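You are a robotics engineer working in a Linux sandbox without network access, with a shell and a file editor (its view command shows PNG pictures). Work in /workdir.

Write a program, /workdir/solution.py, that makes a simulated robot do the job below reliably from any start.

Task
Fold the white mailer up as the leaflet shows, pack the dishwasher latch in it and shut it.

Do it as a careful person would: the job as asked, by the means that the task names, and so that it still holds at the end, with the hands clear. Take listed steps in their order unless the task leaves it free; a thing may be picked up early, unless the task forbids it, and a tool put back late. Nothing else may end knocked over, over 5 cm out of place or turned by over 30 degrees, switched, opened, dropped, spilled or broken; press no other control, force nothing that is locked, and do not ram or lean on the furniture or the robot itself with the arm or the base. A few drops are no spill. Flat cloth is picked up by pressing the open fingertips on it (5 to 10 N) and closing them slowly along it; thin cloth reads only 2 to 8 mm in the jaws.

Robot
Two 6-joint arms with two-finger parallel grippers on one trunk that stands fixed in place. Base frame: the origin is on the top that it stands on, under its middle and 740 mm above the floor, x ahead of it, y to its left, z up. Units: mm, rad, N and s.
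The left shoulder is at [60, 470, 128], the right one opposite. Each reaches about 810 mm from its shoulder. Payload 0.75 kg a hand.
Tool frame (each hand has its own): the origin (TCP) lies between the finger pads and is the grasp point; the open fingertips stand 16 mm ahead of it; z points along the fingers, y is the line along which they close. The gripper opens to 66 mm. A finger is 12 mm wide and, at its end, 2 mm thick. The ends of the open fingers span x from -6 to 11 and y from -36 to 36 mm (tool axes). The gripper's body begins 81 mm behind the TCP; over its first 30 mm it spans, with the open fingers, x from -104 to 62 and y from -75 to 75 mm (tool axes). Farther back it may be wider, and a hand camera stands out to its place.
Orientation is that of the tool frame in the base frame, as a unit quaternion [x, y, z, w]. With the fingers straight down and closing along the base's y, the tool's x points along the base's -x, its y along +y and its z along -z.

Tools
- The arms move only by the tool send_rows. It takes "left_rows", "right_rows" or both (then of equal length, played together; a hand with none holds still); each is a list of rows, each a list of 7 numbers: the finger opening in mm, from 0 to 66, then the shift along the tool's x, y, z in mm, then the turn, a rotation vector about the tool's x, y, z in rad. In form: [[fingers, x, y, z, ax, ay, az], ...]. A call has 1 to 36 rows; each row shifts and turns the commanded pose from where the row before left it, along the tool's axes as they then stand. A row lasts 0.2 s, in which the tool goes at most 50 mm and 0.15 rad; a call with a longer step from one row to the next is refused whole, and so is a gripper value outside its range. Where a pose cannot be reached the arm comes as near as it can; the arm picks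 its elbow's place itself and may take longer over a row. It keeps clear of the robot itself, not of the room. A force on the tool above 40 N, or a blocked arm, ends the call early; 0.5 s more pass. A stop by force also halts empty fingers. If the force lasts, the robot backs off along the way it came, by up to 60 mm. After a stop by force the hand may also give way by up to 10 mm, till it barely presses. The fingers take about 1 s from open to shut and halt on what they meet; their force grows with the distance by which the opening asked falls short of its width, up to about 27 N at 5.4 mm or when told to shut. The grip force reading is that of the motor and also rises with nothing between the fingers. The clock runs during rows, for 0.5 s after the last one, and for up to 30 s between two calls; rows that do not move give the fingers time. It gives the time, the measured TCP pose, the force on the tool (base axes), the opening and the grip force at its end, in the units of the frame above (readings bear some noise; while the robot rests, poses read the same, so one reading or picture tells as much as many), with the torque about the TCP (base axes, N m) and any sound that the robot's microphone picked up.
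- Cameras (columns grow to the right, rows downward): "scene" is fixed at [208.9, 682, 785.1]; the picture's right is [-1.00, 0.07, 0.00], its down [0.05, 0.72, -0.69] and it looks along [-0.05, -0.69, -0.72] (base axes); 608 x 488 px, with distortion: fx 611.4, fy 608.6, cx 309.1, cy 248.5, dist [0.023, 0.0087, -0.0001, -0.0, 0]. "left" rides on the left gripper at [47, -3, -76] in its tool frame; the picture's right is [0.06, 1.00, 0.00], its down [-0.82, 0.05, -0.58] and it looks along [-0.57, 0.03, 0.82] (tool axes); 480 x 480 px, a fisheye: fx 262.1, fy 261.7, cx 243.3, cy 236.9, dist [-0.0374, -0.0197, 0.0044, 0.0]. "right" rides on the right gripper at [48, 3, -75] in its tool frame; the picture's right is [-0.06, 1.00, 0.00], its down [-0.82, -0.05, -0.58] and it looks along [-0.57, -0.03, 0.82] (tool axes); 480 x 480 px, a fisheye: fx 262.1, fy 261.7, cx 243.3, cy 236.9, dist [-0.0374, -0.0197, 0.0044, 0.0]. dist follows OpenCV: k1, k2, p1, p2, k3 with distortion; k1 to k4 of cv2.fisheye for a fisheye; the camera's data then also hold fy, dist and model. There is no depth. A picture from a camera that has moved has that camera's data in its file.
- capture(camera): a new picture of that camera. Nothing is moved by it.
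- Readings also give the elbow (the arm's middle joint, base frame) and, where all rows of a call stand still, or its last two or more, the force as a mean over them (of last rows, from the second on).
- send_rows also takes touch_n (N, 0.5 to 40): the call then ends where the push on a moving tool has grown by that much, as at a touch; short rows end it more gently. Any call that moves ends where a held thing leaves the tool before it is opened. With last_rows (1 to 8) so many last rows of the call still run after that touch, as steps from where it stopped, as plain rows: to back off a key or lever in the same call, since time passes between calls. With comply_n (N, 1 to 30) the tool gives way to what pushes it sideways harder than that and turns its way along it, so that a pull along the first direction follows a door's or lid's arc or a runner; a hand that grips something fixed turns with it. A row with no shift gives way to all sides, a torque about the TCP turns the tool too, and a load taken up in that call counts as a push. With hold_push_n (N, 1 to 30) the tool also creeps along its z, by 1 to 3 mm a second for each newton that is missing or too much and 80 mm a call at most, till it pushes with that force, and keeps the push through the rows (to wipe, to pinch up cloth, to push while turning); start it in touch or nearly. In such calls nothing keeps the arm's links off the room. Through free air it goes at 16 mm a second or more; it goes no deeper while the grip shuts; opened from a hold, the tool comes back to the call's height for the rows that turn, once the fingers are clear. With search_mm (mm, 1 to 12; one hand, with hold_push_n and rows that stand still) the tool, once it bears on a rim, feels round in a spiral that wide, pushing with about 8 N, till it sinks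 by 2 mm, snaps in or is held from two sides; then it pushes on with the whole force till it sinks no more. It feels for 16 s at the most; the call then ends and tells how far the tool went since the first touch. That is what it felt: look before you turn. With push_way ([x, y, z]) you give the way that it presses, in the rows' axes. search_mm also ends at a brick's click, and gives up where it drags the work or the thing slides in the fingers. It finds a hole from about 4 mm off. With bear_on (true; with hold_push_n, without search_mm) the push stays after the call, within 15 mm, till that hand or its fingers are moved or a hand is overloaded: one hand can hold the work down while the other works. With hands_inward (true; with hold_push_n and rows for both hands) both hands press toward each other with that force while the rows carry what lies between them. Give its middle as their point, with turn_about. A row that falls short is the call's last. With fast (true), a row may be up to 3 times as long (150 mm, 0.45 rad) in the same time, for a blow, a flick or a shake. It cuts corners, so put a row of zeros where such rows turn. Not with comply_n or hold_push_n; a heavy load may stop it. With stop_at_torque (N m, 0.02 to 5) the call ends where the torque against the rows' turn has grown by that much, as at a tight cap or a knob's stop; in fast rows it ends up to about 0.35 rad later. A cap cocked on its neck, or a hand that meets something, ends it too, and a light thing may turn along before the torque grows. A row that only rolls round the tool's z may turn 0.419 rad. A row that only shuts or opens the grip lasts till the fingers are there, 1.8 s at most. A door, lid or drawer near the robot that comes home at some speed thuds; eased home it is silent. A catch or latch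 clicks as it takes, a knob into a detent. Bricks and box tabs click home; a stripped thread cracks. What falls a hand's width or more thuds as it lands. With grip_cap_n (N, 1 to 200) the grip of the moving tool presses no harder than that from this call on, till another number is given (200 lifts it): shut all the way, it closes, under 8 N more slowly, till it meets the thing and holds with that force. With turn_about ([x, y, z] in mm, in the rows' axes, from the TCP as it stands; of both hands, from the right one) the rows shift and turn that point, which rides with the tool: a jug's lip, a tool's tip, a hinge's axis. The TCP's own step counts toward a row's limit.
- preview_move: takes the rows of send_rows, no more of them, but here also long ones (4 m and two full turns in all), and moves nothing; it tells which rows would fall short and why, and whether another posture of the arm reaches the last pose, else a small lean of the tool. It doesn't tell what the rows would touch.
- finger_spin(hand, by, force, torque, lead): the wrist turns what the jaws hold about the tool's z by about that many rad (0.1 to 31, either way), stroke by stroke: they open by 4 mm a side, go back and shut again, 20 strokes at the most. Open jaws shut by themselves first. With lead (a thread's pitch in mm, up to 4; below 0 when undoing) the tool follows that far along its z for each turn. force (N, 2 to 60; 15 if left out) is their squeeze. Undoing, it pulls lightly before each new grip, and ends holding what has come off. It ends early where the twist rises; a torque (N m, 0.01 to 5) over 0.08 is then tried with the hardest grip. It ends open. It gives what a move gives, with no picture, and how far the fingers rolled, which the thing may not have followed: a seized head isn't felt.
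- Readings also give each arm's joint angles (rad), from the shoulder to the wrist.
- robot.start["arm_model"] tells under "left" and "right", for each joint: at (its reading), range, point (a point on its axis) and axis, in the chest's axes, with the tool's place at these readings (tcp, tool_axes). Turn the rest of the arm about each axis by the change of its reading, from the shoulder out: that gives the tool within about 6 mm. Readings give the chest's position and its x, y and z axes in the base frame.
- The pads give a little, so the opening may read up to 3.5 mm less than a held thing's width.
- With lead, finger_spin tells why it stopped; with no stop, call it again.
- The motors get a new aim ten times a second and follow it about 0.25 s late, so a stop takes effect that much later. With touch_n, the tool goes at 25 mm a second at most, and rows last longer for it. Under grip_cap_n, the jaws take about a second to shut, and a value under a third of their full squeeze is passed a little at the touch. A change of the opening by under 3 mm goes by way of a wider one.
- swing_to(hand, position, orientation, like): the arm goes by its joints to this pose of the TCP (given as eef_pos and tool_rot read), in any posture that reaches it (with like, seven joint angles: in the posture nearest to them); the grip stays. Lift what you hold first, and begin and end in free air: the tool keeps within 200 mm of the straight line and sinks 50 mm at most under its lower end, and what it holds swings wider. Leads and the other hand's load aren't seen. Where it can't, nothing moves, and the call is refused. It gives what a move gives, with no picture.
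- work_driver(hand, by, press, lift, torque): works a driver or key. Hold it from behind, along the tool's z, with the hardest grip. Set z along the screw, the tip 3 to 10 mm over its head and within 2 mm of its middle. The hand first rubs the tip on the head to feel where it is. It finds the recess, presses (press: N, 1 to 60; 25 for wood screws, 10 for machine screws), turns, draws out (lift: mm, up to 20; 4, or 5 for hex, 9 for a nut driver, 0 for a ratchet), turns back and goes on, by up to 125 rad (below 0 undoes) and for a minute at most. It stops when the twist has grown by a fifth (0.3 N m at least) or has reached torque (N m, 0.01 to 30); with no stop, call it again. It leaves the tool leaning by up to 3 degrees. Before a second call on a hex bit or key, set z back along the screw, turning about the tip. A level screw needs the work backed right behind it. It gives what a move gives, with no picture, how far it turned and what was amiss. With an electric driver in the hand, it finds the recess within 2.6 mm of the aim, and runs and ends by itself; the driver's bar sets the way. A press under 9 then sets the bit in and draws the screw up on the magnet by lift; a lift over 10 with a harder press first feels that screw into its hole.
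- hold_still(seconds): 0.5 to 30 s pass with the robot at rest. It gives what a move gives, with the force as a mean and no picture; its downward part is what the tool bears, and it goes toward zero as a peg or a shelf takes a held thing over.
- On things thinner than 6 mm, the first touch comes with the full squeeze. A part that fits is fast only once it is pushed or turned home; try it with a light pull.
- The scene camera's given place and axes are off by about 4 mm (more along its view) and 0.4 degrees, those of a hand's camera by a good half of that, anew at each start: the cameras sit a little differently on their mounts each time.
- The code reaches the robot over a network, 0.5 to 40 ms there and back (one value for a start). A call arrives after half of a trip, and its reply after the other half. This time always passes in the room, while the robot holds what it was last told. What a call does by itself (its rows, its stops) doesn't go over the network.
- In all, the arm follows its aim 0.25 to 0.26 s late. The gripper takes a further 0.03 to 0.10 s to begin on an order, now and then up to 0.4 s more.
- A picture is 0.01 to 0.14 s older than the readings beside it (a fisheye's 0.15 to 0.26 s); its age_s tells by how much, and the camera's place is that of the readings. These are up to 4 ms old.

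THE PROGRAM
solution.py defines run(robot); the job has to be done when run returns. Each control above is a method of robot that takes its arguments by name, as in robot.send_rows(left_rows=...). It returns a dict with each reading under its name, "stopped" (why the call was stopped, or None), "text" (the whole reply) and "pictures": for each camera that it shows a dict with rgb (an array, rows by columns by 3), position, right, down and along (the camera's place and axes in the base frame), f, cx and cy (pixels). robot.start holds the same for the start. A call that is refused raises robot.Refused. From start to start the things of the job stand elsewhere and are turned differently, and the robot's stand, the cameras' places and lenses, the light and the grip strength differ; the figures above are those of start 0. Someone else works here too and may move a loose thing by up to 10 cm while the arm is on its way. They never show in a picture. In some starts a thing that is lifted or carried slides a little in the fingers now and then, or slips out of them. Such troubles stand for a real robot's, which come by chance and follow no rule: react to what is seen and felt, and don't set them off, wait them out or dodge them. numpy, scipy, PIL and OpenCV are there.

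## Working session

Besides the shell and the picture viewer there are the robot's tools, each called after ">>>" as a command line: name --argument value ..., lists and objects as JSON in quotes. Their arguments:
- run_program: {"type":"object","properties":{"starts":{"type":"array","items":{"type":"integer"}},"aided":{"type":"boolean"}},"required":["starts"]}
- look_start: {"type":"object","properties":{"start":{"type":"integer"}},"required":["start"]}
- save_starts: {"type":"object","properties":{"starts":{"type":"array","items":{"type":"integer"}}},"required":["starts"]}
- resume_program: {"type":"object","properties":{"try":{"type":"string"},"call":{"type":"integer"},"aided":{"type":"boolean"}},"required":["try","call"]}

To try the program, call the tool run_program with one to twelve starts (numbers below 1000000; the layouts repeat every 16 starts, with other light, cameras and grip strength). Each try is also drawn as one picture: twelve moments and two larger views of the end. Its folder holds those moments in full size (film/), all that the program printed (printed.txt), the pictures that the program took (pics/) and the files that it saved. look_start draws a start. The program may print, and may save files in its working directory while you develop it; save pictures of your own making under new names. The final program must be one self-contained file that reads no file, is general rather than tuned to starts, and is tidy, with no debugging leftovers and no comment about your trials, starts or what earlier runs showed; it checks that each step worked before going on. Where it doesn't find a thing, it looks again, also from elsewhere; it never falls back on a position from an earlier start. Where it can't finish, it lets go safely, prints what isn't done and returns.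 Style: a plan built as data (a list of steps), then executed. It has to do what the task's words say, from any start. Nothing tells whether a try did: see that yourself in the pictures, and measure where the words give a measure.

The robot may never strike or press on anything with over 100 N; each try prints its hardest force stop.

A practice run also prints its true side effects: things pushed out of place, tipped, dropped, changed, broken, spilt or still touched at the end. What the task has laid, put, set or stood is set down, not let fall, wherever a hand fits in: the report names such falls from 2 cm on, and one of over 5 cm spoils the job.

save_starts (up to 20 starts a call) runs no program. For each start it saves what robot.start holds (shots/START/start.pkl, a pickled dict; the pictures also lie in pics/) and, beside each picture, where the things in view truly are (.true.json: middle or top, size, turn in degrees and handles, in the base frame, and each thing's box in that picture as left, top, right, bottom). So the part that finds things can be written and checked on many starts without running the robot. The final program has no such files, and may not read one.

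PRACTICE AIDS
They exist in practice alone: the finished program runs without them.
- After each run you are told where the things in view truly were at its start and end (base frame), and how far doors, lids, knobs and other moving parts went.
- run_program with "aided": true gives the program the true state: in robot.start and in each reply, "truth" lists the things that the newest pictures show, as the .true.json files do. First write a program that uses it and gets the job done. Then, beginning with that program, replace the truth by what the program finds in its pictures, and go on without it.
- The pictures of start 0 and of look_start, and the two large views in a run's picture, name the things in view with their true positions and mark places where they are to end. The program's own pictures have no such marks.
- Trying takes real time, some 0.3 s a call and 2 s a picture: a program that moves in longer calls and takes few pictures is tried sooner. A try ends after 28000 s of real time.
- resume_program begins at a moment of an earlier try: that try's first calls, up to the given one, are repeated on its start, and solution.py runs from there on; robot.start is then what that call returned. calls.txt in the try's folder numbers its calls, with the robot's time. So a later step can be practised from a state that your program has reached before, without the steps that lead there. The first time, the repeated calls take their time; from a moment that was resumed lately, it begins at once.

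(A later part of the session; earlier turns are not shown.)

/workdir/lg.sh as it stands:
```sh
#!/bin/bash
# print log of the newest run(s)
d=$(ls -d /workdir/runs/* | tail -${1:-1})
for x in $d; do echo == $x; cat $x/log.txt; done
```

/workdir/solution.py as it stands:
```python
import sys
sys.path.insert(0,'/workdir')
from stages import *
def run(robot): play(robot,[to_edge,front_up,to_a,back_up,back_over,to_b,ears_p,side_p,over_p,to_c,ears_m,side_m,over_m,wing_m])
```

```bash
cd /workdir; cat stages.py
```

```text
from job import *
EDGE=408
def wall(a,r=42,T=0,t=35,y=25,g=36,N=0):
    R=tool(t,180,90); c,s=cs(a); u=np.array([c,0,s]); n=np.array([-s,0,c])
    return Way(np.array([56.5,y,1.5])+r*u-1.5*n,R,g,T*n-N*u,pad(R,[1,0,0],g))
def to_edge(j): j.drag((EDGE-107+24,-165),0); j.s=-1; j.go(far=[Way([0,-110,100],tool(15,90,90),0)])
def front_up(j):
    j.s=-1
    def hold(z,N=0): return Way([-22,-48,z],tool(25,42,180),66,[0,0,-N])
    j.swing(far=hold(90),near=[wall(50,95,t=25),wall(-15,62,t=46),wall(90)])
    j.go(far=[hold(14)],near=[wall(12,64,t=42)]); j.go(40,far=[hold(4,25)],near=[wall(-12,62,t=46)]); j.go(40,near=[wall(-18,43,t=46)]); j.st('under')
    j.go(60,near=[wall(0,t=46,T=2),wall(15,t=46,T=5),wall(30,t=45,T=6)]); j.st(30)
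    if j.a('front wall')<15: return False
    j.go(60,near=[wall(a,T=7) for a in range(50,146,15)]+[wall(148,T=10)]); j.st(148); j.wait(25); j.st('held')
    j.go(60,near=[wall(a) for a in range(140,60,-15)]); j.st('rel')
    j.go(near=[wall(55,70),wall(65,100,t=20)],far=[hold(10),hold(90),Way([-60,-200,120],hold(0).R,66)]); j.st("free")
def grip(a,r=36,g=0,up=0,y=22,tip=0):
    c,s=cs(a); return Way([56.5+r*c,y,1.5+r*s+up],tool(90-a+tip,180,90),g,at=(0,0,0))
def rolled(w,deg,y,up): R=Rx(deg); o=np.array([0,y,0]); return Way(o+R@(w.p-o)+[0,0,up],R@w.R,w.gap,at=w.at)
def carry(j,c,yaw):
    a=j.a('front wall',80); j.go(near=[grip(a,85,40),grip(a,g=40)]); j.go(near=[grip(a)]); j.go(40,near=[grip(a,up=8)]); j.st('lifted')
    j.c,j.M=np.array([*c,0.]),Rz(yaw); j.go(80,near=[grip(a,up=8)]); j.go(30,near=[grip(a)]); j.go(near=[grip(a,g=40),grip(a,85,40)]); j.st('carried')
def to_a(j): j.s=-1; carry(j,(215,-110),40)
def peg(a,r=112,y=None,t=58,g=None,T=0,off=0):
    g=np.interp(a,[20,80],[66,36]) if g is None else g; y=np.interp(a,[40,100],[90,72]) if y is None else y
    R=tool(t,-90,-90)@Rz(-min(max(a,0),90)); c,s=cs(a); n=np.array([s,0,c]); slope=np.tan(np.arcsin(np.cos(np.radians(t))*max(c,0)))
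    return Way(np.array([-56.5-r*c,y,1.5+r*s])-n*(1.5+(123-y)*slope+off),R,g,T*n,pad(R,-n,g))
def back_up(j):
    j.s=-1; a=j.a('front wall',80)
    def far(**k): return mirror(grip(a,**k))
    def low(y,z): w=peg(0); w.p=np.array([-168,y,z]); return w
    j.go(near=[Way([30,130,150],grip(a).R,66)]); j.swing(near=[low(140,60),low(140,8)]+[peg(x) for x in range(20,140,20)],far=[far(r=110,g=40),far(),rolled(far(),9,-123,21)])
    j.go(near=[low(140,8)],far=[far(g=40)]); j.go(far=[far()]); j.go(40,far=[rolled(far(),9,-123,21)]); j.st('lifted'); j.pic('scene','near')
    j.go(60,near=[low(90,8),low(90,14)]); j.go(40,far=[far()]); j.st('down'); j.go(far=[far(g=40),far(r=85,g=40)])
    def hold(z,N=0): return Way([10,-45,z],tool(20,80,180),40,[0,0,-N])
    j.swing(far=[hold(100),hold(4)]); j.go(far=[hold(20)]); j.go(30,far=[hold(4,25)]); j.st('hold')
    if j.a('back wall')<3: return False
    j.go(60,near=[peg(x,T=2) for x in (20,40,60,82)]); j.st(82); j.wait(15); j.go(60,near=[peg(x) for x in (60,36)]); j.st('rel')
def back_over(j):
    j.s=-1
    def hold(z,N=0,y=-122): return Way([17,y,z],tool(32,90,180),34,[0,0,-N])
    j.go(far=[hold(15,y=-45),hold(25)]); j.go(30,far=[hold(10),hold(4,25)]); j.st('hold'); j.card(('wingN',),front=83,back=139)
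    j.go(60,near=[peg(x,T=2) for x in (50,65,80,100,115,130)]+[peg(142,T=3)]); j.st(146)
    j.pic('scene','near'); j.wait(25); j.st('held')
    j.go(60,near=[peg(x) for x in (130,110,90,78)]); j.st('rel'); j.card(('wingN',),back=82); j.go(near=[peg(78,y=160)],far=[hold(10),hold(100,y=-170)]); j.st('free')
def rest(): return Way([30,190,130],tool(15,-90,-90),0)
def move_box(j,c,yaw):
    a=j.a('front wall',82); j.card(('front',)); j.swing(near=[grip(a,100,40),grip(a)]); carry(j,c,yaw); j.card()
def to_b(j): j.s=-1; j.go(far=[Way([90,-230,140],tool(32,90,180),34)]); j.park('far'); move_box(j,(215,-110),-25)
def base(z,N=0): return Way([3,-19-max(z-30,0)*.3,z],tool(25,118,195),0,[0,0,-N])
def ear(e,sx,a=83,r=38,z=17,T=0,off=5):
    c,s=cs(e); n=np.array([sx*c,s,0]); E=[0,45,90,130,170]
    beta=np.interp(e,E,[75,80,85,95,110] if sx>0 else [95,65,58,45,42]); t=np.interp(e,E,[32,32,34,36,42] if sx>0 else [42,38,36,34,38])
    return Way(np.array([sx*(56.5+z/np.tan(np.radians(a))-r*s),90+r*c,z])+off*n,tool(t,beta-180,180),0,-T*n)
def ears(j):
    j.swing(far=[base(110),base(4)]); j.go(far=[base(20)]); j.go(30,far=[base(4,20)]); j.st('hold')
    for sx,k in((1,'fearN'),(-1,'bearN')):
        a=j.a('front wall' if sx>0 else 'back wall',82); j.card((k,))
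        def out(z): w=ear(-25,sx,a); w.p=w.p+[0,45,z]; return w
        j.swing(near=[out(70)]+[ear(e,sx) for e in(0,90,170)])
        j.see(); j.go(near=[out(70),out(10),ear(-20,sx,a)]); j.st('at')
        j.go(60,near=[ear(e,sx,a,T=2) for e in range(0,100,15)]); j.st(90)
        j.go(60,near=[ear(e,sx,a,T=3) for e in (105,120,135,150,157 if sx>0 else 150)]); j.wait(10); j.st('held')
        w=ear(80,sx,a); w.p=w.p+[0,90,30]
        j.go(80,near=[ear(e,sx,a) for e in (150,135,120,105,90)]+[w]); j.st('rel'); j.card(**{k:92})
    def nudge(x,y=108): return Way([x,y,105],tool(50,-90,180),0)
    j.card(('wingN',)); j.go(near=[nudge(-20,170),nudge(-115,170),nudge(-115)]); j.go(60,near=[nudge(-52)]); j.st('nudged'); j.go(60,near=[nudge(-85),nudge(-85,170),nudge(0,200)])
    j.go(far=[base(10),base(90)]); j.st('free')
def ears_p(j): j.s=1; return ears(j)
def jaws(U,L,x=10,g=None):
    d=np.subtract(U,L); t=np.degrees(np.arctan2(d[1],-d[0])); R=tool(t,-90,-90); w=np.hypot(*d)
    return Way([x,*L],R,w if g is None else g,at=pad(R,[0,1,0],w))
def side_up(j,second=False):
    a=j.a('front wall',80); j.card(('outerN','topN','innerN')+(('outerF','topF','innerF','fearF') if second else('front',)))
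    if second: g=lambda a=0,r=36,g=0: mirror(seat(r-12,g=g,x=16)); pivot,roll=-95,8
    else: g=lambda a=a,**k: mirror(grip(a,**k)); pivot,roll=-201,6
    j.swing(far=[g(r=100,g=40),g()],near=[side(15,150,t=40),side(5,70,t=50),side(90,42,t=55),jaws((84,22),(95,22))])
    j.go(far=[g(g=40)],near=[side(3,125,t=50)]); j.go(far=[g()]); j.go(40,far=[rolled(g(88),roll,pivot,2)]); j.st('lifted')
    j.go(60,near=[side(5,75,t=50)]); j.go(40,far=[g(88)]); j.st('down'); j.go(far=[g(85,g=40),g(85,r=100,g=40)]); j.card(('outerN','topN','innerN'))
    j.swing(far=[base(90),base(4)]); j.go(far=[base(20)]); j.go(30,far=[base(4,25)]); j.st('hold')
    if j.a('near outer wall')<2: return False
    j.go(60,near=[side(20,62,0,1,t=50),fold(27,40,36)]); j.st('raised'); j.go(near=[fold(27,40)]); j.st('grasp')
    j.go(60,near=[fold(22,65)]); j.st(65); j.go(60,near=[fold(14,90),fold(8,113)]); j.st('crease'); j.pic('near'); j.wait(8)
    j.go(60,near=[fold(20,108),fold(40,104),fold(55,108)]); j.st('up'); j.go(60,near=[fold(35,96)]); j.go(near=[fold(28,88,36)]); j.st('open'); j.go(near=[fold(28,88,36,d=85)]); j.st('rel')
def D(a): return np.array(cs(a))
def knee(f,th): return np.array([93.4,1.5])+51*D(f)+6.7*D(f+min(th,100))
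def fold(f,psi,g=0,d=-1,x=10): return Way([x,*(np.array([93.4,1.5])+51*D(f)+d*D(psi))],tool(90-psi,-90,-90),g)
def over(f,th,F=(0,0),r=31,rl=21,g=None,dg=0):
    U=knee(f,th)+r*D(f+th)+1.5*D(f+th-90); L=np.array([93.4,1.5])+rl*D(f)+1.5*D(f-90); U[1]=max(U[1],L[1])
    w=jaws(U,L,g=g); w.push=np.array([0,*F],float); w.gap+=dg; return w
def lower(y,z,t=50,g=66,x=10): R=tool(t,-90,-90); return Way([x,y,z],R,g,at=pad(R,[0,1,0],g))
def seat(z,N=0,g=0,x=10): return Way([x,90,z],tool(0,-90,-90),g,[0,0,-N])
def side_over(j):
    j.card(('outerN','topN','innerN'))
    j.go(near=[lower(200,75),lower(155,12)],far=[base(4,25)]); j.see(); j.go(60,near=[side(14,43,t=50,x=10)]); j.st('under')
    j.go(60,near=[side(a,42,T=4,t=50,x=10) for a in (30,45,60,75,88)]); j.st(87)
    j.go(40,near=[over(86,64,(-5,0),rl=40,g=46)]); j.st(64)
    j.go(40,near=[over(85,82,(-3,-4),rl=35,g=46)]); j.st(82)
    j.go(40,near=[over(84,98,(-1,-8),g=46)]); j.st(98)
    j.go(40,near=[over(84,120,(-1,-9))]); j.st(120); j.go(far=[base(10),base(30),base(100)])
    def pinch(z,g,y=96,F=(0,0)): w=jaws((y-max(g,10),z),(y,z),g=g); w.push=np.array([0,*F],float); return w
    j.go(40,near=[pinch(21,27,F=(-4,-7))]); j.st(145); j.go(40,near=[pinch(9,27,F=(-4,-8))]); j.st(162)
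    j.go(40,near=[pinch(9,0,94,F=(-3,-3))]); j.wait(2); j.st(180); j.log(j.b.r.get(j.hand('near')+'_finger_gap'))
    j.go(40,near=[pinch(10,24,102)]); j.st('open'); j.go(near=[pinch(72,24,102),seat(72),seat(60)]); j.go(20,near=[seat(54,22)]); j.st('seated'); j.card(outerN=90,topN=90,innerN=90,fearN=90,bearN=90)
    j.go(near=[seat(60),seat(90)]); j.st('free')
def side_p(j): j.s=1; return side_up(j)
def over_p(j): j.s=1; return side_over(j)
def to_c(j):
    j.s=1; j.park('far'); j.card(('outerN','topN','innerN','fearN')); H=lambda z,g=0: seat(z,g=g,x=16)
    j.go(near=[H(80,34),H(24,34)]); j.go(near=[H(24)]); j.go(40,near=[H(31)]); j.st('lifted')
    j.c,j.M=np.array([222,-5,0.]),Rz(25); j.go(80,near=[H(31)]); j.go(30,near=[H(24)]); j.go(near=[H(24,34),H(100,34)]); j.st('carried'); j.card()
def ears_m(j): j.s=-1; return ears(j)
def side_m(j): j.s=-1; return side_up(j,True)
def over_m(j): j.s=-1; return side_over(j)
def flap(e,r=29,z=95,T=0,off=4.5,x=-57.5):
    c,s=cs(e); n=np.array([-c,s,0]); E=[0,45,90,130,170]
    return Way(np.array([x+r*s,82+r*c,z])+off*n,tool(np.interp(e,E,[68,68,66,64,62]),np.interp(e,E,[112,95,75,60,45])-180,180),0,-T*n)
def wings(j):
    j.swing(far=[base(110),base(4)]); j.go(far=[base(20)]); j.go(30,far=[base(4,25)]); j.st('hold'); j.card(('wingN',),back=89)
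    def out(e,dy): w=flap(e); w.p=w.p+[0,dy,0]; return w
    j.swing(near=[out(-30,60)]+[flap(e) for e in(0,90,160)]); j.see(); j.go(near=[flap(-25)]); j.st('at')
    for E in((0,15,30),(45,60),(75,90),(105,120),(135,150),(162,)): j.go(50,near=[flap(e,T=6) for e in E]); j.st(E[-1])
    j.pic('near'); j.wait(20); j.st('held')
    j.go(80,near=[flap(e) for e in (150,135,120,105,90,75)]+[out(75,80)]); j.st('rel'); j.card(wingN=92); j.go(far=[base(10),base(30),base(100)]); j.st('free')
def wing_m(j): j.s=-1; return wings(j)
```

```bash
cd /workdir; cat dev.py kin.py model.py fit0.py t1.py d.sh lf.sh dry.py coll.py geo.py
```

```text
import numpy as np, time, pickle, cv2, os
from scipy.spatial.transform import Rotation as Rot
np.set_printoptions(precision=1,suppress=True,linewidth=200)
def Rz(a): return Rot.from_euler('z',a,degrees=True).as_matrix()
def Ry(a): return Rot.from_euler('y',a,degrees=True).as_matrix()
def Rx(a): return Rot.from_euler('x',a,degrees=True).as_matrix()
def unit(v): v=np.asarray(v,float); return v/np.linalg.norm(v)
def frame(z,x):
    z=unit(z); x=np.asarray(x,float); x=unit(x-z*(x@z)); return np.stack([x,np.cross(z,x),z],1)
def pose(r,h): return np.array(r[h+'_eef_pos']), Rot.from_quat(r[h+'_tool_rot']).as_matrix()
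class Dev:
    def __init__(s,robot):
        s.robot=robot; s.r=robot.start
        s.cmd={h:pose(s.r,h) for h in('left','right')}; s.g={h:66 for h in s.cmd}
    def rows(s,h,way,step,ang):
        p,R=s.cmd[h]; out=[]
        for p1,R1,g in way:
            p1=np.asarray(p1,float)
            rv=Rot.from_matrix(R.T@R1).as_rotvec()
            n=max(1,int(np.ceil(max(np.linalg.norm(p1-p)/step,np.linalg.norm(rv)/ang))))
            for i in range(n):
                Ri=R@Rot.from_rotvec(rv*i/n).as_matrix()
                out.append([float(g),*map(float,Ri.T@(p1-p)/n),*map(float,rv/n)])
            p,R=p1,R1
        s.cmd[h]=(p,R); s.g[h]=g
        return out
    def go(s,step=40,ang=0.14,kw={},**ways):
        rows={h:s.rows(h,w,step,ang) for h,w in ways.items()}
        n=max(map(len,rows.values()))
        for h in rows: rows[h]+=[[s.g[h],0,0,0,0,0,0]]*(n-len(rows[h]))
        for i in range(0,n,36):
            s.r=s.robot.send_rows(**{h+'_rows':v[i:i+36] for h,v in rows.items()},**kw)
            if s.r['stopped']: print('STOP',s.r['stopped'])
        return s.r
    def show(s,h,tag=''):
        p,R=pose(s.r,h); pc,Rc=s.cmd[h]
        print(tag,h,'read',p,'err',p-pc,np.degrees(Rot.from_matrix(R@Rc.T).as_rotvec()),'F',s.r[h+'_ft_force'],'gap',s.r[h+'_finger_gap'])
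def T(r): return {t['name'].replace('white mailer ',''):t for t in r['truth']}
def mframe(r):
    m=T(r)['white mailer']; return np.array([*m['centre'][:2],0.]),Rz(m['yaw']-90)
def angs(r):
    t=T(r); m=t.get('white mailer',{}); c=m.get('centre',[0,0,0])
    return f"({c[0]:.0f},{c[1]:.0f}) y{m.get('yaw',0)-90:.0f}"+(f" t{m['tilt']}" if m.get('tilt') else '')+' '+' '.join(f"{''.join(w[0] for w in k.split()).upper()}={v['now']:.0f}" for k,v in sorted(t.items()) if 'now' in v and abs(v['now'])>=1.5)
def I(v): return '['+' '.join(f'{x:.0f}' for x in v)+']'
import numpy as np
from scipy.spatial.transform import Rotation as Rot
L1,L2,L3,BEND=305.9,300.0,200.0,0.1961
SIDE={'left':-1,'right':1}
LIM=np.array([[-3.05,3.05],[-1.81,1.22],[0.04,3.10],[-3.05,3.05],[-1.83,2.19],[-3.05,3.05]])
def rz(a): c,s=np.cos(a),np.sin(a); return np.array([[c,-s,0],[s,c,0],[0,0,1.]])
def ry(a): c,s=np.cos(a),np.sin(a); return np.array([[c,0,s],[0,1,0],[-s,0,c]])
def shoulder(h): return np.array([60.,-470*SIDE[h],128])
def chain(h,q):
    s=SIDE[h]; p0=shoulder(h); R0=rz(s*q[0]); R1=R0@ry(q[1])
    pe=p0+R1@ry(BEND)@[0,0,L1]; R2=R1@ry(q[2]); pw=pe+R2[:,2]*L2
    R3=R2@rz(s*q[3]); R4=R3@ry(q[4]); R5=R4@rz(s*q[5])
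    pts=np.array([p0,p0,pe,pw,pw,pw]); ax=np.array([[0,0,s],R0[:,1],R0[:,1],s*R2[:,2],R3[:,1],s*R4[:,2]])
    return pw+R5[:,2]*L3,R5,pts,ax
def fk(h,q): return chain(h,q)[:2]
def jac(h,q):
    p,R,pts,ax=chain(h,q); return np.vstack([np.cross(ax,p-pts).T,ax.T])
def ik(h,p,R):
    """all solutions (elbow up), within limits"""
    s=SIDE[h]; w=p-R[:,2]*L3-shoulder(h); d=np.linalg.norm(w)
    c=(d*d-L1*L1-L2*L2)/(2*L1*L2)
    if abs(c)>1: return []
    e=np.arccos(c); az=np.arctan2(w[1],w[0]); t=np.arctan2(np.hypot(w[0],w[1]),w[2])
    q1=t-np.arctan2(L2*np.sin(e),L1+L2*np.cos(e))-BEND; q2=e+BEND
    W=(rz(az)@ry(q1+q2)).T@R; out=[]
    b=np.arccos(np.clip(W[2,2],-1,1))
    for sg in (1,-1):
        q=np.array([s*az,q1,q2,s*np.arctan2(sg*W[1,2],sg*W[0,2]),sg*b,s*np.arctan2(sg*W[2,1],-sg*W[2,0])])
        if np.all(q>=LIM[:,0]) and np.all(q<=LIM[:,1]): out.append(q)
    return out
def joints(r,h): q=r[h+'_joint angles']; return np.array([q[0],q[1],q[3],q[4],q[5],q[6]])
import numpy as np, cv2
from scipy.spatial.transform import Rotation as Rot
HALF=1.5
def _panels():
    P={}
    def add(name,parent,at,axis,poly): P[name]=dict(parent=parent,at=np.array([*at,HALF],float),axis=np.array([*axis,0],float),poly=np.array(poly,float))
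    def sym(half): return half+[(x,-y) for x,y in half[::-1]]
    add('base',None,(0,0),(0,1),sym([(56.5,90),(56.5,93.4),(-56.5,93.4),(-56.5,90)]))
    notch=[(107-10.3*np.cos(a),10.3*np.sin(a)) for a in np.radians([15,40,65,90])]
    add('front','base',(56.5,0),(0,-1),sym(notch+[(107,90),(56.5,90)]))
    add('back','base',(-56.5,0),(0,1),sym([(-56.5,90),(-107.7,90),(-107.7,82)]))
    add('lid','back',(-107.7,0),(0,1),sym([(-107.7,82),(-218,82),(-218,76.5)]))
    add('tuck','lid',(-218,0),(0,1),sym([(-218,76.5),(-245,76.5),(-253.5,73.5),(-259.5,67.5),(-262,59)]))
    for s,n in((1,'+'),(-1,'-')):
        def m(poly): return [(x,s*y) for x,y in poly][::s]
        ear=[(59.5,90),(104,90),(103,116),(88.5,141),(62.5,141),(59.5,138)]
        add('fear'+n,'front',(0,s*90),(s,0),m(ear))
        add('bear'+n,'back',(0,s*90),(s,0),m([(-x,y) for x,y in ear][::-1]))
        add('outer'+n,'base',(0,s*93.4),(s,0),m([(-57,93.4),(57,93.4),(57,144.4),(-57,144.4)]))
        add('top'+n,'outer'+n,(0,s*144.4),(s,0),m([(-54,144.4),(54,144.4),(54,151.1),(-54,151.1)]))
        add('inner'+n,'top'+n,(0,s*151.1),(s,0),m([(-53.5,151.1),(53.5,151.1),(51,198.5),(40,198.5),(39,201.5),(20,201.5),(19,198.5),(-19,198.5),(-20,201.5),(-39,201.5),(-40,198.5),(-51,198.5)]))
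        add('wing'+n,'lid',(0,s*82),(s,0),m([(-209.5,82),(-109.5,82),(-112,90),(-118,98),(-129,107.5),(-156,123),(-196,123)]))
    return P
PANELS=_panels()
SLOTS=[np.array([(a*18,b*83.5),(a*41,b*83.5),(a*41,b*87.8),(a*18,b*87.8)],float)[::-a*b] for a in(1,-1) for b in(1,-1)]
def frames(ang):
    F={}
    for n,p in PANELS.items():
        if p['parent'] is None: F[n]=(np.eye(3),np.zeros(3)); continue
        R0,t0=F[p['parent']]; R=Rot.from_rotvec(p['axis']*np.radians(ang.get(n,0))).as_matrix()
        F[n]=(R0@R,R0@(p['at']-R@p['at'])+t0)
    return F
def inside(poly,pts):
    x,y=pts[:,0,None],pts[:,1,None]; a=poly; b=np.roll(poly,-1,0)
    with np.errstate(all='ignore'):
        c=((a[:,1]>y)!=(b[:,1]>y))&(x<(b[:,0]-a[:,0])*(y-a[:,1])/(b[:,1]-a[:,1])+a[:,0])
    return c.sum(1)%2==1
def _samples(step=4):
    out=[]
    for k,(n,p) in enumerate(PANELS.items()):
        for poly in [p['poly']]+(SLOTS if n=='base' else []):
            for a,b in zip(poly,np.roll(poly,-1,0)):
                L=np.linalg.norm(b-a)
                if L<2: continue
                t=(b-a)/L; nr=np.array([t[1],-t[0]]); m=max(1,int(L/(step if poly is p['poly'] else step/2)))
                for f in (np.arange(m)+.5)/m:
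                    q=a+f*(b-a); o=(q+0.5*nr)[None]
                    if any(inside(r['poly'],o)[0] for r in PANELS.values()) and poly is p['poly']: continue
                    out.append([k,*q,*t])
    return np.array(out)
SAMPLES=_samples()
def project(cam,P):
    """P in camera axes"""
    x,y,z=P[...,0],P[...,1],P[...,2]; d=cam['dist']
    if cam['model']=='fisheye':
        r=np.hypot(x,y)+1e-9;t=np.minimum(np.arctan2(r,z),1.4);t2=t*t;k=t*(1+t2*(d[0]+t2*(d[1]+t2*(d[2]+t2*d[3]))))/r
        a,b=x*k,y*k
    else:
        z=np.maximum(z,1);a=x/z;b=y/z;r2=a*a+b*b;k=1+d[0]*r2+d[1]*r2**2+d[4]*r2**3
        a,b=a*k+2*d[2]*a*b+d[3]*(r2+2*a*a),b*k+d[2]*(r2+2*b*b)+2*d[3]*a*b
    return np.stack([cam['f']*a+cam['cx'],cam['fy']*b+cam['cy']],-1)
def campose(cam): return np.array(cam['position'],float),np.stack([cam['right'],cam['down'],cam['along']],1)
from model import *
from dev import *
def sample(img,uv): 
    uv=uv.astype(np.float32); return cv2.remap(img,uv[...,0],uv[...,1],cv2.INTER_LINEAR,borderMode=cv2.BORDER_REPLICATE)
P3=np.c_[SAMPLES[:,1:3],np.full(len(SAMPLES),3.)]; N3=np.c_[SAMPLES[:,4],-SAMPLES[:,3],np.zeros(len(SAMPLES))]; T3=np.c_[SAMPLES[:,3:5],np.zeros(len(SAMPLES))]
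def prep(cam):
    im=cam['rgb'].astype(np.float32); b=im[...,2]
    g=np.log(cv2.GaussianBlur(b,(0,0),0.8)+25)
    dark=(cv2.GaussianBlur(im.max(2),(0,0),1.5)<62).astype(np.uint8)
    dark=cv2.dilate(cv2.morphologyEx(dark,cv2.MORPH_OPEN,np.ones((13,13))),np.ones((5,5))) if cam['model']=='fisheye' else dark*0
    return cv2.GaussianBlur(b,(0,0),0.7),g,dark.astype(np.float32)
def fitcam(cam,p,R,pivot,dbg=None):
    b,g,dark=prep(cam); H,W=g.shape
    def pose_(x):
        D=Rot.from_rotvec(x[3:]).as_matrix(); return pivot+D@(p-pivot)+x[:3],D@R
    def pr(x,P):
        pp,RR=pose_(x); return project(cam,(P-pp)@RR)
    def nor(x):
        uv=pr(x,P3); t=pr(x,P3+T3*.5)-uv; t/=np.linalg.norm(t,axis=1)[:,None]+1e-9; n=np.c_[t[:,1],-t[:,0]]
        n*=np.sign(np.sum(n*(pr(x,P3+N3*.5)-uv),1))[:,None]
        ok=(uv[:,0]>3)&(uv[:,0]<W-4)&(uv[:,1]>3)&(uv[:,1]<H-4)&(sample(dark,uv[None])[0]<.5)
        return uv,n,ok
    def refine(x,rs):
        for rng in rs:
            uv,n,ok=nor(x); s=np.arange(-rng-1,rng+1.01,0.5 if rng<6 else 1)
            pts=uv[:,None]+n[:,None]*s[None,:,None]; pf=sample(g if rng>3 else b,pts); dk=sample(dark,pts)
            gr=(pf[:,:-2]-pf[:,2:])/(s[2]-s[0])*(dk[:,1:-1]<.5)
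            if rng<=3: gr=gr/(pf.mean(1)[:,None]+25)
            k=np.clip(np.argmax(np.minimum(gr,.25)*np.exp(-.5*(s[1:-1]/rng/1.0)**2)+.05*gr,1),1,gr.shape[1]-2); i=np.arange(len(k))
            g0,g1,g2=gr[i,k-1],gr[i,k],gr[i,k+1]; e=s[1:-1][k]+np.clip(.5*(g0-g2)/np.minimum(g0-2*g1+g2,-1e-6),-1,1)*(s[1]-s[0])
            good=ok&(g1>.06)
            J=np.stack([np.sum((pr(x+dx,P3)-uv)*n,1)/dx.sum() for dx in np.diag([.1,.1,.1,.001,.001,.001])],1)
            Pm=np.diag([1/12.]*3+[1/.08]*3)**2*4; dx=np.zeros(6)
            for it in range(6):
                r=e-J@dx; w=good/(1+(r/(0.3*rng*(.8**it)+.2))**2)**1.5
                dx=np.linalg.solve(J.T@(J*w[:,None])+Pm,J.T@(w*e)-Pm@x)
            x=x+dx
        r=e-J@dx
        return x,(good&(abs(r)<1)).sum(),ok.sum(),r,good
    starts=[np.zeros(6)]+[np.r_[0,0,0,s*0.06*np.eye(3)[k]] for k in range(3) for s in(1,-1)]+[np.r_[s*9*np.eye(3)[k],0,0,0] for k in range(3) for s in(1,-1)]
    best=max((refine(x,[24,16,10,6,4]) for x in starts),key=lambda t:t[1])
    x,n,m,r,good=refine(best[0],[4,3,2,2])
    if dbg is not None:
        o=cv2.resize(cam['rgb'][...,::-1].copy(),None,fx=1,fy=1); uv=pr(x,P3)
        for (u,v),gd,rr in zip(uv,good,r): cv2.circle(o,(int(u+.5),int(v+.5)),1,(0,200,0) if gd and abs(rr)<1 else (0,0,255),-1)
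        dbg.append(o)
    return (*pose_(x),n,m)
if __name__=='__main__':
    out={}
    for s in (14,9):
        L=pickle.load(open(f'runs/006_start{s}/log.pkl','rb')); dbg=[]; res=[]
        for h,r,cam in L:
            c,M=mframe(r); p,R=campose(cam); p=M.T@(p-c); R=M.T@R
            piv=M.T@(pose(r,h)[0]-c) if h!='scene' else np.zeros(3)
            p1,R1,n,m=fitcam(cam,p,R,piv,dbg); D=R1@R.T
            print(h,n,m,'tcp err',M@(p1+D@(piv-p)-piv),'rot',M@np.degrees(Rot.from_matrix(D).as_rotvec()),'tool',np.degrees(Rot.from_matrix(D).as_rotvec())@M.T@pose(r,h)[1] if h!='scene' else '')
            res.append((h,r,cam,p1,R1,n,m))
        out[s]=res
    pickle.dump(out,open('tmp/cal.pkl','wb'))
    cv2.imwrite('tmp/a.png',np.vstack([np.hstack(dbg[1+i*16:4+i*16]) for i in range(2)]))
from fit0 import *
import kin
from scipy.optimize import least_squares
C=pickle.load(open('tmp/cal.pkl','rb'))
s=4.0
X,Y=np.meshgrid(np.arange(-270,115,1/s),np.arange(-10,210,1/s),indexing='ij')
acc=0;ws=0
for st in C:
    for h,r,cam,p,R,n,m in C[st]:
        if h=='scene': continue
        b,g,dark=prep(cam)
        for sg in(1,-1):
            P=(np.stack([X,Y*sg,0*X+3],-1)-p); d=np.linalg.norm(P,axis=-1); uv=project(cam,P@R)
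            w=(p[2]/d/d)**3*(np.hypot(uv[...,0]-240,uv[...,1]-240)<235)*(sample(dark,uv)<.1)
            acc=acc+sample(cam['rgb'].astype(np.float32),uv)*w[...,None]; ws=ws+w
o=np.ascontiguousarray((acc/ws[...,None]).astype(np.uint8)[...,::-1])
for poly in [p['poly'] for p in PANELS.values()]+SLOTS:
    cv2.polylines(o,[np.int32(np.c_[(poly[:,1]+10)*s,(poly[:,0]+270)*s]*16)],True,(255,0,0),1,cv2.LINE_AA,4)
cv2.imwrite('tmp/a.png',cv2.rotate(o,cv2.ROTATE_90_COUNTERCLOCKWISE))
np.set_printoptions(precision=2)
for st in C:
  for h in('left','right'):
    D=[]
    for hh,r,cam,p,R,n,m in C[st]:
        if hh!=h: continue
        c,M=mframe(r); pt,Rt=pose(r,h); pc,Rc=campose(cam); q=kin.joints(r,h); q=min(kin.ik(h,pt,Rt),key=lambda a:abs(a-q).sum())
        D.append((q,Rt.T@(pc-pt),Rt.T@Rc,c+M@p,M@R,np.r_[r[h+'_ft_force'],1000*np.array(r[h+'_wrist_torque'])],c))
    mp=np.mean([d[1] for d in D],0); mR=Rot.from_matrix([d[2] for d in D]).mean().as_matrix()
    print(st,h,'mount',mp,np.std([d[1] for d in D],0))
    def grav(q):
        p,R,pts,ax=kin.chain(h,q); ms=[(0.8,(pts[1]+pts[2])/2,1),(0.8,(pts[2]+pts[3])/2,3),(0.9,pts[3]+R@[-10,0,70],5)]
        return np.array([sum(ax[j]@np.cross(c-pts[j],[0,0,-9.8*m]) for m,c,k in ms if k>=j) for j in range(6)])/1000
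    for mode in range(4):
        def res(x):
            out=[]
            for q,_,_,p,R,F,c in D:
                fr=kin.jac(h,q).T@F/1000
                qq=q+x[:6]+(mode>0)*x[12:18]*grav(q)+(mode==2)*x[18:24]*np.sign(grav(q))+(mode==3)*x[18:24]*np.tanh(fr*3)
                pt,Rt=kin.fk(h,qq); W=kin.rz(x[26])
                out+=[*(pt+Rt@(mp+x[6:9])-(c+W@(p-c)+[x[24],x[25],0])),*(Rot.from_matrix(Rt@Rot.from_rotvec(x[9:12]).as_matrix()@mR@(W@R).T).as_rotvec()*150)]
            return np.r_[out,x[:6]*20,x[6:9]*.4,x[9:12]*150,x[12:24]*20,x[24:26]*2,x[26]*100]
        f=least_squares(res,np.zeros(27),x_scale='jac'); r=f.fun[:6*len(D)].reshape(-1,6); x=f.x
        print('  ',mode,'rms',r.std(0)*[1,1,1,.38,.38,.38],'dq',np.degrees(x[:6]),'mount',x[6:9],np.degrees(x[9:12]),np.degrees(x[12:18]) if mode else'',np.degrees(x[18:24]) if mode>1 else '')
#!/bin/bash
# d.sh "all,stages" "run,stages" base : dry-run the whole chain, then write solution.py for a resume
printf "import sys\nsys.path.insert(0,'/workdir')\nfrom stages import *\ndef run(robot): play(robot,[$1$2])\n" > solution.py
python3 dry.py ${4:-9} 2>&1 | tail -12; grep -E 'ERR|FAILED' tmp/log.txt
printf "import sys\nsys.path.insert(0,'/workdir')\nfrom stages import *\ndef run(robot): play(robot,[$2],$3)\n" > solution.py
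#!/bin/bash
# filtered log of the newest run
./lg.sh | sed -E 's/ (LBE=-[0-9]|RBE=-[0-9]|LLW=[0-9]|RLW=[0-9]|LFE=-[0-9])\b//g' | cut -c1-${2:-150} | grep -E "^(--|ERR|FAIL|STOP|[0-9.]+$|${1:-.})"
"""dry.py START : runs solution.py against a fake robot (kinematics only)"""
import sys,json,pickle,runpy,os,numpy as np,kin,core,coll
from scipy.spatial.transform import Rotation as Rot
from geo import truths
import model
core.GIVE=core.GIVE*0
def _grid(p):
    a,b=p.min(0),p.max(0); g=np.stack(np.meshgrid(*[np.linspace(a[i]+.01,b[i]-.01,int((b[i]-a[i])/5)+2) for i in(0,1)]),-1).reshape(-1,2); g=g[model.inside(p,g)]; return np.c_[g,np.full(len(g),1.5)]
GRID={n:_grid(p['poly']) for n,p in model.PANELS.items()}
class Fake:
    card=None
    def touch(s,out):
        if s.card is None: return
        c,M,ang,skip=s.card; F=model.frames(ang)
        for h in kin.SIDE:
            p,R=kin.fk(h,s.q[h]+s.dq[h]); g=s.r[h+'_finger_gap']; _,_,names,B=coll.cl(g); k=[i for i,n in enumerate(names) if not n.endswith(('_0','_1','_2'))]
            if abs(s.q[h][4])<.22: out[h,'singular']=min(out.get((h,'singular'),(99,)),(abs(np.degrees(s.q[h][4])),'q4'))
            z,part=coll.table(p,R,g)
            if z<6: out[h,'table']=min(out.get((h,'table'),(99,)),(z,part))
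            for n,P in GRID.items():
                if n.startswith(skip): continue
                Q=((P@F[n][0].T+F[n][1])@M.T+c-p)@R; Q=Q[np.linalg.norm(Q-[0,0,-60],axis=1)<170]
                if not len(Q): continue
                d=coll.sdf(Q,B[k]).min(0)-1.5
                if d.min()<5: out[h,n]=min(out.get((h,n),(99,)),(d.min(),names[k[d.argmin()]]))
    def tell(s,out):
        if out: print('call',s.n,s.tag,'; '.join(f'{h[0].upper()}.{v[1]}-{n} {v[0]:.0f}' for (h,n),v in out.items()))
    tag=''
    class Refused(Exception): pass
    def __init__(s,i):
        s.start=pickle.load(open(f'/workdir/shots/{i}/start.pkl','rb')); s.start['truth']=list(truths(i).values()); s.r=dict(s.start); s.n=0; s.t=0; s.r['dry']=s.start['dry']=True
        s.q={h:kin.joints(s.r,h) for h in kin.SIDE}; s.cmd={h:kin.fk(h,s.q[h]-core.sag_band(h,s.q[h])[0]) for h in kin.SIDE}
        s.dq={h:np.radians(core.DQ.get(i,{}).get(h,np.zeros(6))) for h in kin.SIDE}
    def set(s,h,near=None):
        sol=kin.ik(h,*s.cmd[h])
        if not sol: print('cmd out of reach',h,s.cmd[h][0]); return
        q=min(sol,key=lambda a:abs(a-(s.q[h] if near is None else near)).sum()); q=q+core.sag_band(h,q)[0]; s.q[h]=q; p,R=kin.fk(h,q)
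        s.r[h+'_eef_pos']=p.tolist(); s.r[h+'_tool_rot']=Rot.from_matrix(R).as_quat().tolist(); s.r[h+'_joint angles']=np.insert(q,2,0).tolist()
    def clear(s):
        a=[(*kin.fk(h,s.q[h]+s.dq[h]),s.r[h+'_finger_gap']) for h in kin.SIDE]; return coll.hands(*a[0],*a[1])
    def send_rows(s,**kw):
        s.n+=1; worst=(99,''); out={}
        for i in range(max(len(kw.get(h+'_rows',[])) for h in kin.SIDE)):
          for h in kin.SIDE:
            if h+'_rows' in kw:
                r=kw[h+'_rows'][i]
                assert np.linalg.norm(r[1:4])<=50 and np.linalg.norm(r[4:])<=.15,r
                p,R=s.cmd[h]; s.cmd[h]=(p+R@r[1:4],R@Rot.from_rotvec(r[4:]).as_matrix()); s.set(h); s.r[h+'_finger_gap']=r[0]
          worst=min(worst,s.clear()); s.touch(out)
        s.tell(out)
        if worst[0]<12: print('call',s.n,s.tag,'hands near %.0f %s'%worst)
        return dict(s.r)
    def swing_to(s,hand,position,orientation,like=None):
        s.n+=1; q0=s.q[hand]; s.cmd[hand]=(np.array(position),Rot.from_quat(orientation).as_matrix()); s.set(hand,np.delete(like,2) if like else None); q1=s.q[hand]; out={}; worst=(99,'')
        for f in np.linspace(0,1,16): s.q[hand]=q0+f*(q1-q0); s.touch(out); worst=min(worst,s.clear())
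        s.tell({(h,'SWING '+n):v for (h,n),v in out.items() if n!='singular'})
        if worst[0]<12: print('swing',s.n,s.tag,'hands near %.0f %s'%worst)
        return dict(s.r)
    def place(s,c,yaw): pass
    def capture(s,camera): return dict(s.r)
    def hold_still(s,seconds): return dict(s.r)
f=Fake(int(sys.argv[1])); run=runpy.run_path('/workdir/solution.py')['run']; os.chdir('/workdir/tmp'); run(f); print('dry ok',f.n,'calls')
"""offline clearance model of the two hands"""
import numpy as np, kin
def boxes(gap):
    B={'rail':((-35,-75,-105),(25,75,-72)),'block':((-112,-30,-140),(-35,30,-79)),'eye':((25,-20,-110),(66,20,-66)),'wrist':((-35,-35,-235),(35,35,-105))}
    for s in(1,-1):
        for k,d in enumerate(range(0,88,8)):
            w=min(6+d*.29,26); a=gap/2+d*.07; t=gap/2+2+min(d,70)*.42; y=sorted((s*a,s*t))
            B[f'finger{s}_{k}']=((2.5-w,y[0],16-d-8),(2.5+w,y[1],16-d))
    return list(B),np.array(list(B.values()),float)
def cloud(gap):
    names,B=boxes(gap); P=[];N=[]
    for n,(a,b) in zip(names,B):
        g=np.stack(np.meshgrid(*[np.linspace(a[i],b[i],max(2,int((b[i]-a[i])/10)+2)) for i in range(3)]),-1).reshape(-1,3)
        g=g[((g==a)|(g==b)).any(1)]; P.append(g); N+=[n]*len(g)
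    return np.vstack(P),np.array(N)
_C={}
def cl(gap):
    k=int(gap/3+.5)*3
    if k not in _C: _C[k]=(*cloud(k),*boxes(k))
    return _C[k]
def sdf(P,B):
    c=B.mean(1); h=(B[:,1]-B[:,0])/2; d=abs(P[:,None]-c)-h
    return np.linalg.norm(np.maximum(d,0),axis=2)+np.minimum(d.max(2),0)
def hands(pl,Rl,gl,pr,Rr,gr):
    P,N,_,_=cl(gl); _,_,names,B=cl(gr)
    Q=(P@Rl.T+pl-pr)@Rr; k=np.linalg.norm(Q-[0,0,-90],axis=1)<220
    if not k.any(): return 99,''
    d=sdf(Q[k],B); i,j=np.unravel_index(d.argmin(),d.shape); return d[i,j],f'L.{N[k][i]}-R.{names[j]}'
def table(p,R,g):
    P,N,_,_=cl(g); k=P[:,2]<-15; z=P[k]@R[2]+p[2]; return z.min(),N[k][z.argmin()]
import json,pickle,numpy as np,cv2
def truths(i):
    T={}
    for c in ['scene','left','right']:
        for t in json.load(open(f'shots/{i}/pics/000_{c}.true.json'))['things']: T[t['name']]=t
    return T
def Rz(a): return np.array([[np.cos(a),-np.sin(a),0],[np.sin(a),np.cos(a),0],[0,0,1]])
def proj(cam,P):
    P=np.asarray(P,float)-np.array(cam['position'])
    x=P@np.array(cam['right']);y=P@np.array(cam['down']);z=P@np.array(cam['along'])
    d=cam['dist']
    if cam['model']=='fisheye':
        r=np.hypot(x,y)+1e-9;t=np.arctan2(r,z);td=t*(1+d[0]*t**2+d[1]*t**4+d[2]*t**6+d[3]*t**8)
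        a=x/r*td;b=y/r*td
    else:
        a=x/z;b=y/z;r2=a*a+b*b;k=1+d[0]*r2+d[1]*r2**2+d[4]*r2**3
        a,b=a*k+2*d[2]*a*b+d[3]*(r2+2*a*a),b*k+d[2]*(r2+2*b*b)+2*d[3]*a*b
    return np.stack([cam['f']*a+cam['cx'],cam['fy']*b+cam['cy']],-1)
```

```bash
cd /workdir; ./d.sh "to_edge,front_up,to_a,back_up,back_over,to_b,ears_p,side_p,over_p,to_c,ears_m,side_m,over_m," "wing_m" 219; cat solution.py
```

```text
call 178 wing_m L.rail-front 5
call 179 wing_m L.rail-SWING front 5; L.rail-SWING lid 1; R.eye-SWING tuck 1
call 180 wing_m L.rail-front 5; L.rail-lid 1
call 181 wing_m L.rail-front 5; L.rail-lid 1
call 182 wing_m L.rail-front 5; L.rail-lid 1
call 183 wing_m L.rail-front 5; L.rail-lid 1
call 184 wing_m L.rail-front 5; L.rail-lid 1
call 185 wing_m L.rail-front 5; L.rail-lid 1
call 186 wing_m L.rail-front 5; L.rail-lid 1
call 187 wing_m L.rail-front 5; L.rail-lid 1
call 188 wing_m L.rail-lid 1; L.rail-tuck 1
dry ok 188 calls
import sys
sys.path.insert(0,'/workdir')
from stages import *
def run(robot): play(robot,[wing_m],219)
```

>>> resume_program --try "058_start9" --call 219 --aided true

```text
start 9: the program ran to its end; ended at 516 s after 18 calls; force stops 0; side effects: none; picture: runs/059_start9/film.png
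truly, at the start (base frame, mm): white mailer middle [239.0, -42.0, 2.0], turned 101.0 degrees; dishwasher latch middle [283.0, 200.0, 12.0], turned 150.0 degrees; white mailer inside top [235.0, -43.0, 3.0], turned 101.0 degrees; white mailer left front ear middle [340.0, -138.0, 2.0], turned to -0.0 degrees (shut 90.0, open 0.0); white mailer left outer wall middle [262.0, -159.0, 2.0], turned to -0.0 degrees (shut 90.0, open 0.0); white mailer front wall middle [319.0, -26.0, 2.0], turned to 0.0 degrees (shut 90.0, open 0.0); white mailer left wall top middle [268.0, -187.0, 2.0], turned to 0.0 degrees (shut 90.0, open 0.0); white mailer left inner wall middle [273.0, -215.0, 2.0], turned to 0.0 degrees (shut 90.0, open 0.0); white mailer left back ear middle [182.0, -170.0, 2.0], turned to 0.0 degrees (shut 90.0, open 0.0); white mailer right front ear middle [295.0, 86.0, 2.0], turned to -0.0 degrees (shut 90.0, open 0.0); white mailer back wall middle [158.0, -58.0, 2.0], turned to -0.0 degrees (shut 90.0, open 0.0); white mailer right inner wall middle [204.0, 131.0, 2.0], turned to 0.0 degrees (shut 90.0, open 0.0); white mailer right wall top middle [209.0, 103.0, 2.0], turned to 0.0 degrees (shut 90.0, open 0.0); white mailer right outer wall middle [215.0, 75.0, 2.0], turned to -0.0 degrees (shut 90.0, open 0.0); white mailer left lid wing middle [98.0, -173.0, 2.0], turned to 0.0 degrees (shut 90.0, open 0.0); white mailer lid middle [79.0, -74.0, 2.0], turned to -0.0 degrees (shut 90.0, open 0.0)
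truly, at the end (base frame, mm): white mailer middle [220.0, -6.0, 2.0], turned 114.0 degrees; dishwasher latch middle [283.0, 200.0, 12.0], turned 150.0 degrees; white mailer inside top [217.0, -7.0, 3.0], turned 114.0 degrees; white mailer right wall top middle [183.0, 77.0, 53.0], turned to 82.0 degrees (shut 90.0, open 0.0); white mailer right lid wing middle [126.0, 62.0, 109.0], turned to 2.7 degrees (shut 90.0, open 0.0); white mailer lid middle [166.0, -30.0, 107.0], turned to -1.5 degrees (shut 90.0, open 0.0); white mailer right inner wall middle [185.0, 73.0, 28.0], turned to 97.1 degrees (shut 90.0, open 0.0); white mailer right outer wall middle [182.0, 80.0, 27.0], turned to 89.5 degrees (shut 90.0, open 0.0); white mailer right front ear middle [213.0, 90.0, 27.0], turned to 89.5 degrees (shut 90.0, open 0.0); white mailer right back ear middle [154.0, 63.0, 26.0], turned to 89.5 degrees (shut 90.0, open 0.0); white mailer left lid wing middle [216.0, -96.0, 110.0], turned to 93.3 degrees (shut 90.0, open 0.0); white mailer tuck flap middle [163.0, -31.0, 184.0], turned to 0.1 degrees (shut 90.0, open 0.0); white mailer front wall middle [273.0, 18.0, 27.0], turned to 88.0 degrees (shut 90.0, open 0.0); white mailer left wall top middle [257.0, -88.0, 53.0], turned to 81.1 degrees (shut 90.0, open 0.0); white mailer back wall middle [168.0, -29.0, 27.0], turned to 89.2 degrees (shut 90.0, open 0.0); white mailer left outer wall middle [259.0, -91.0, 27.0], turned to 89.5 degrees (shut 90.0, open 0.0)
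truly, parts that move: white mailer left front ear turns from 90 (shut) to 0 (open) degrees: -0 at the start, -0.8 to 157.6 on the way, 89.5 at the end; white mailer left outer wall turns from 90 (shut) to 0 (open) degrees: -0 at the start, -0 to 90.6 on the way, 89.5 at the end; white mailer front wall turns from 90 (shut) to 0 (open) degrees: 0 at the start, 0 to 88.1 on the way, 88 at the end; white mailer left wall top turns from 90 (shut) to 0 (open) degrees: 0 at the start, 0 to 102.3 on the way, 81.1 at the end; white mailer left inner wall turns from 90 (shut) to 0 (open) degrees: 0 at the start, 0 to 109.7 on the way, 98 at the end; white mailer left back ear turns from 90 (shut) to 0 (open) degrees: 0 at the start, -5.7 to 155.8 on the way, 89.5 at the end; white mailer right front ear turns from 90 (shut) to 0 (open) degrees: -0 at the start, -0 to 92.9 on the way, 89.5 at the end; white mailer back wall turns from 90 (shut) to 0 (open) degrees: -0 at the start, -0 to 89.4 on the way, 89.2 at the end
```

```bash
cd /workdir; ./lf.sh . 200; ls runs/059_start9/pics | tail -4
```

```text
== /workdir/runs/059_start9
-- wing_m after call 222
hold [0 -0 0] [1 -7 -0] (220,-5) y24 BW=89 FW=88 LBE=90 LFE=90 LIW=98 LOW=90 LWT=81 RBE=90 RFE=90 RIW=97 ROW=90 RWT=82
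at [-1 0 -0] [1 -7 -0] (220,-5) y24 BW=89 FW=88 LBE=90 LIW=98 LOW=90 LWT=81 RBE=90 RFE=90 RIW=97 ROW=90 RWT=82
30 [1 -1 1] [1 -7 -1] (220,-5) y24 BW=89 FW=88 LBE=90 LIW=98 LLW=24 LOW=90 LWT=81 L=5 RBE=90 RFE=90 RIW=97 ROW=90 RWT=82
60 [1 0 0] [2 -7 -1] (220,-5) y24 BW=89 FW=88 LBE=90 LFE=90 LIW=98 LLW=54 LOW=90 LWT=81 RBE=90 RFE=90 RIW=97 ROW=90 RWT=82
90 [1 1 0] [1 -7 -1] (220,-5) y24 BW=89 FW=88 LBE=90 LFE=90 LIW=98 LLW=87 LOW=90 LWT=81 RBE=90 RFE=90 RIW=97 ROW=90 RWT=82
120 [-0 2 1] [1 -7 -1] (220,-5) y24 BW=89 FW=88 LBE=90 LFE=90 LIW=98 LLW=118 LOW=90 LWT=81 RBE=90 RFE=90 RIW=97 ROW=90 RWT=82
150 [0 2 1] [2 -7 -1] (220,-5) y24 BW=89 FW=88 LBE=90 LIW=98 LLW=145 LOW=90 LWT=81 RBE=90 RFE=90 RIW=97 ROW=90 RWT=82
162 [1 3 1] [2 -7 -1] (220,-5) y24 BW=89 FW=88 LBE=90 LIW=98 LLW=154 LOW=90 LWT=81 L=-2 RBE=90 RFE=90 RIW=97 ROW=90 RWT=82
held [0 2 -0] [1 -7 -1] (220,-5) y24 BW=89 FW=88 LFE=90 LIW=98 LLW=156 LOW=90 LWT=81 L=-3 RBE=90 RFE=90 RIW=97 ROW=90 RWT=82
rel [-1 -1 -1] [1 -7 -1] (220,-5) y24 BW=89 FW=88 LFE=90 LIW=98 LLW=93 LOW=90 LWT=81 L=-2 RBE=90 RFE=90 RIW=97 ROW=90 RWT=82
free [-2 -1 -0] [2 -0 -0] (220,-6) y24 BW=89 FW=88 LLW=93 LOW=90 LWT=81 L=-2 RBE=90 RFE=90 RIW=97 ROW=90 RWT=82
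-- end after call 237
263_scene.json
263_scene.png
277_right.json
277_right.png
```

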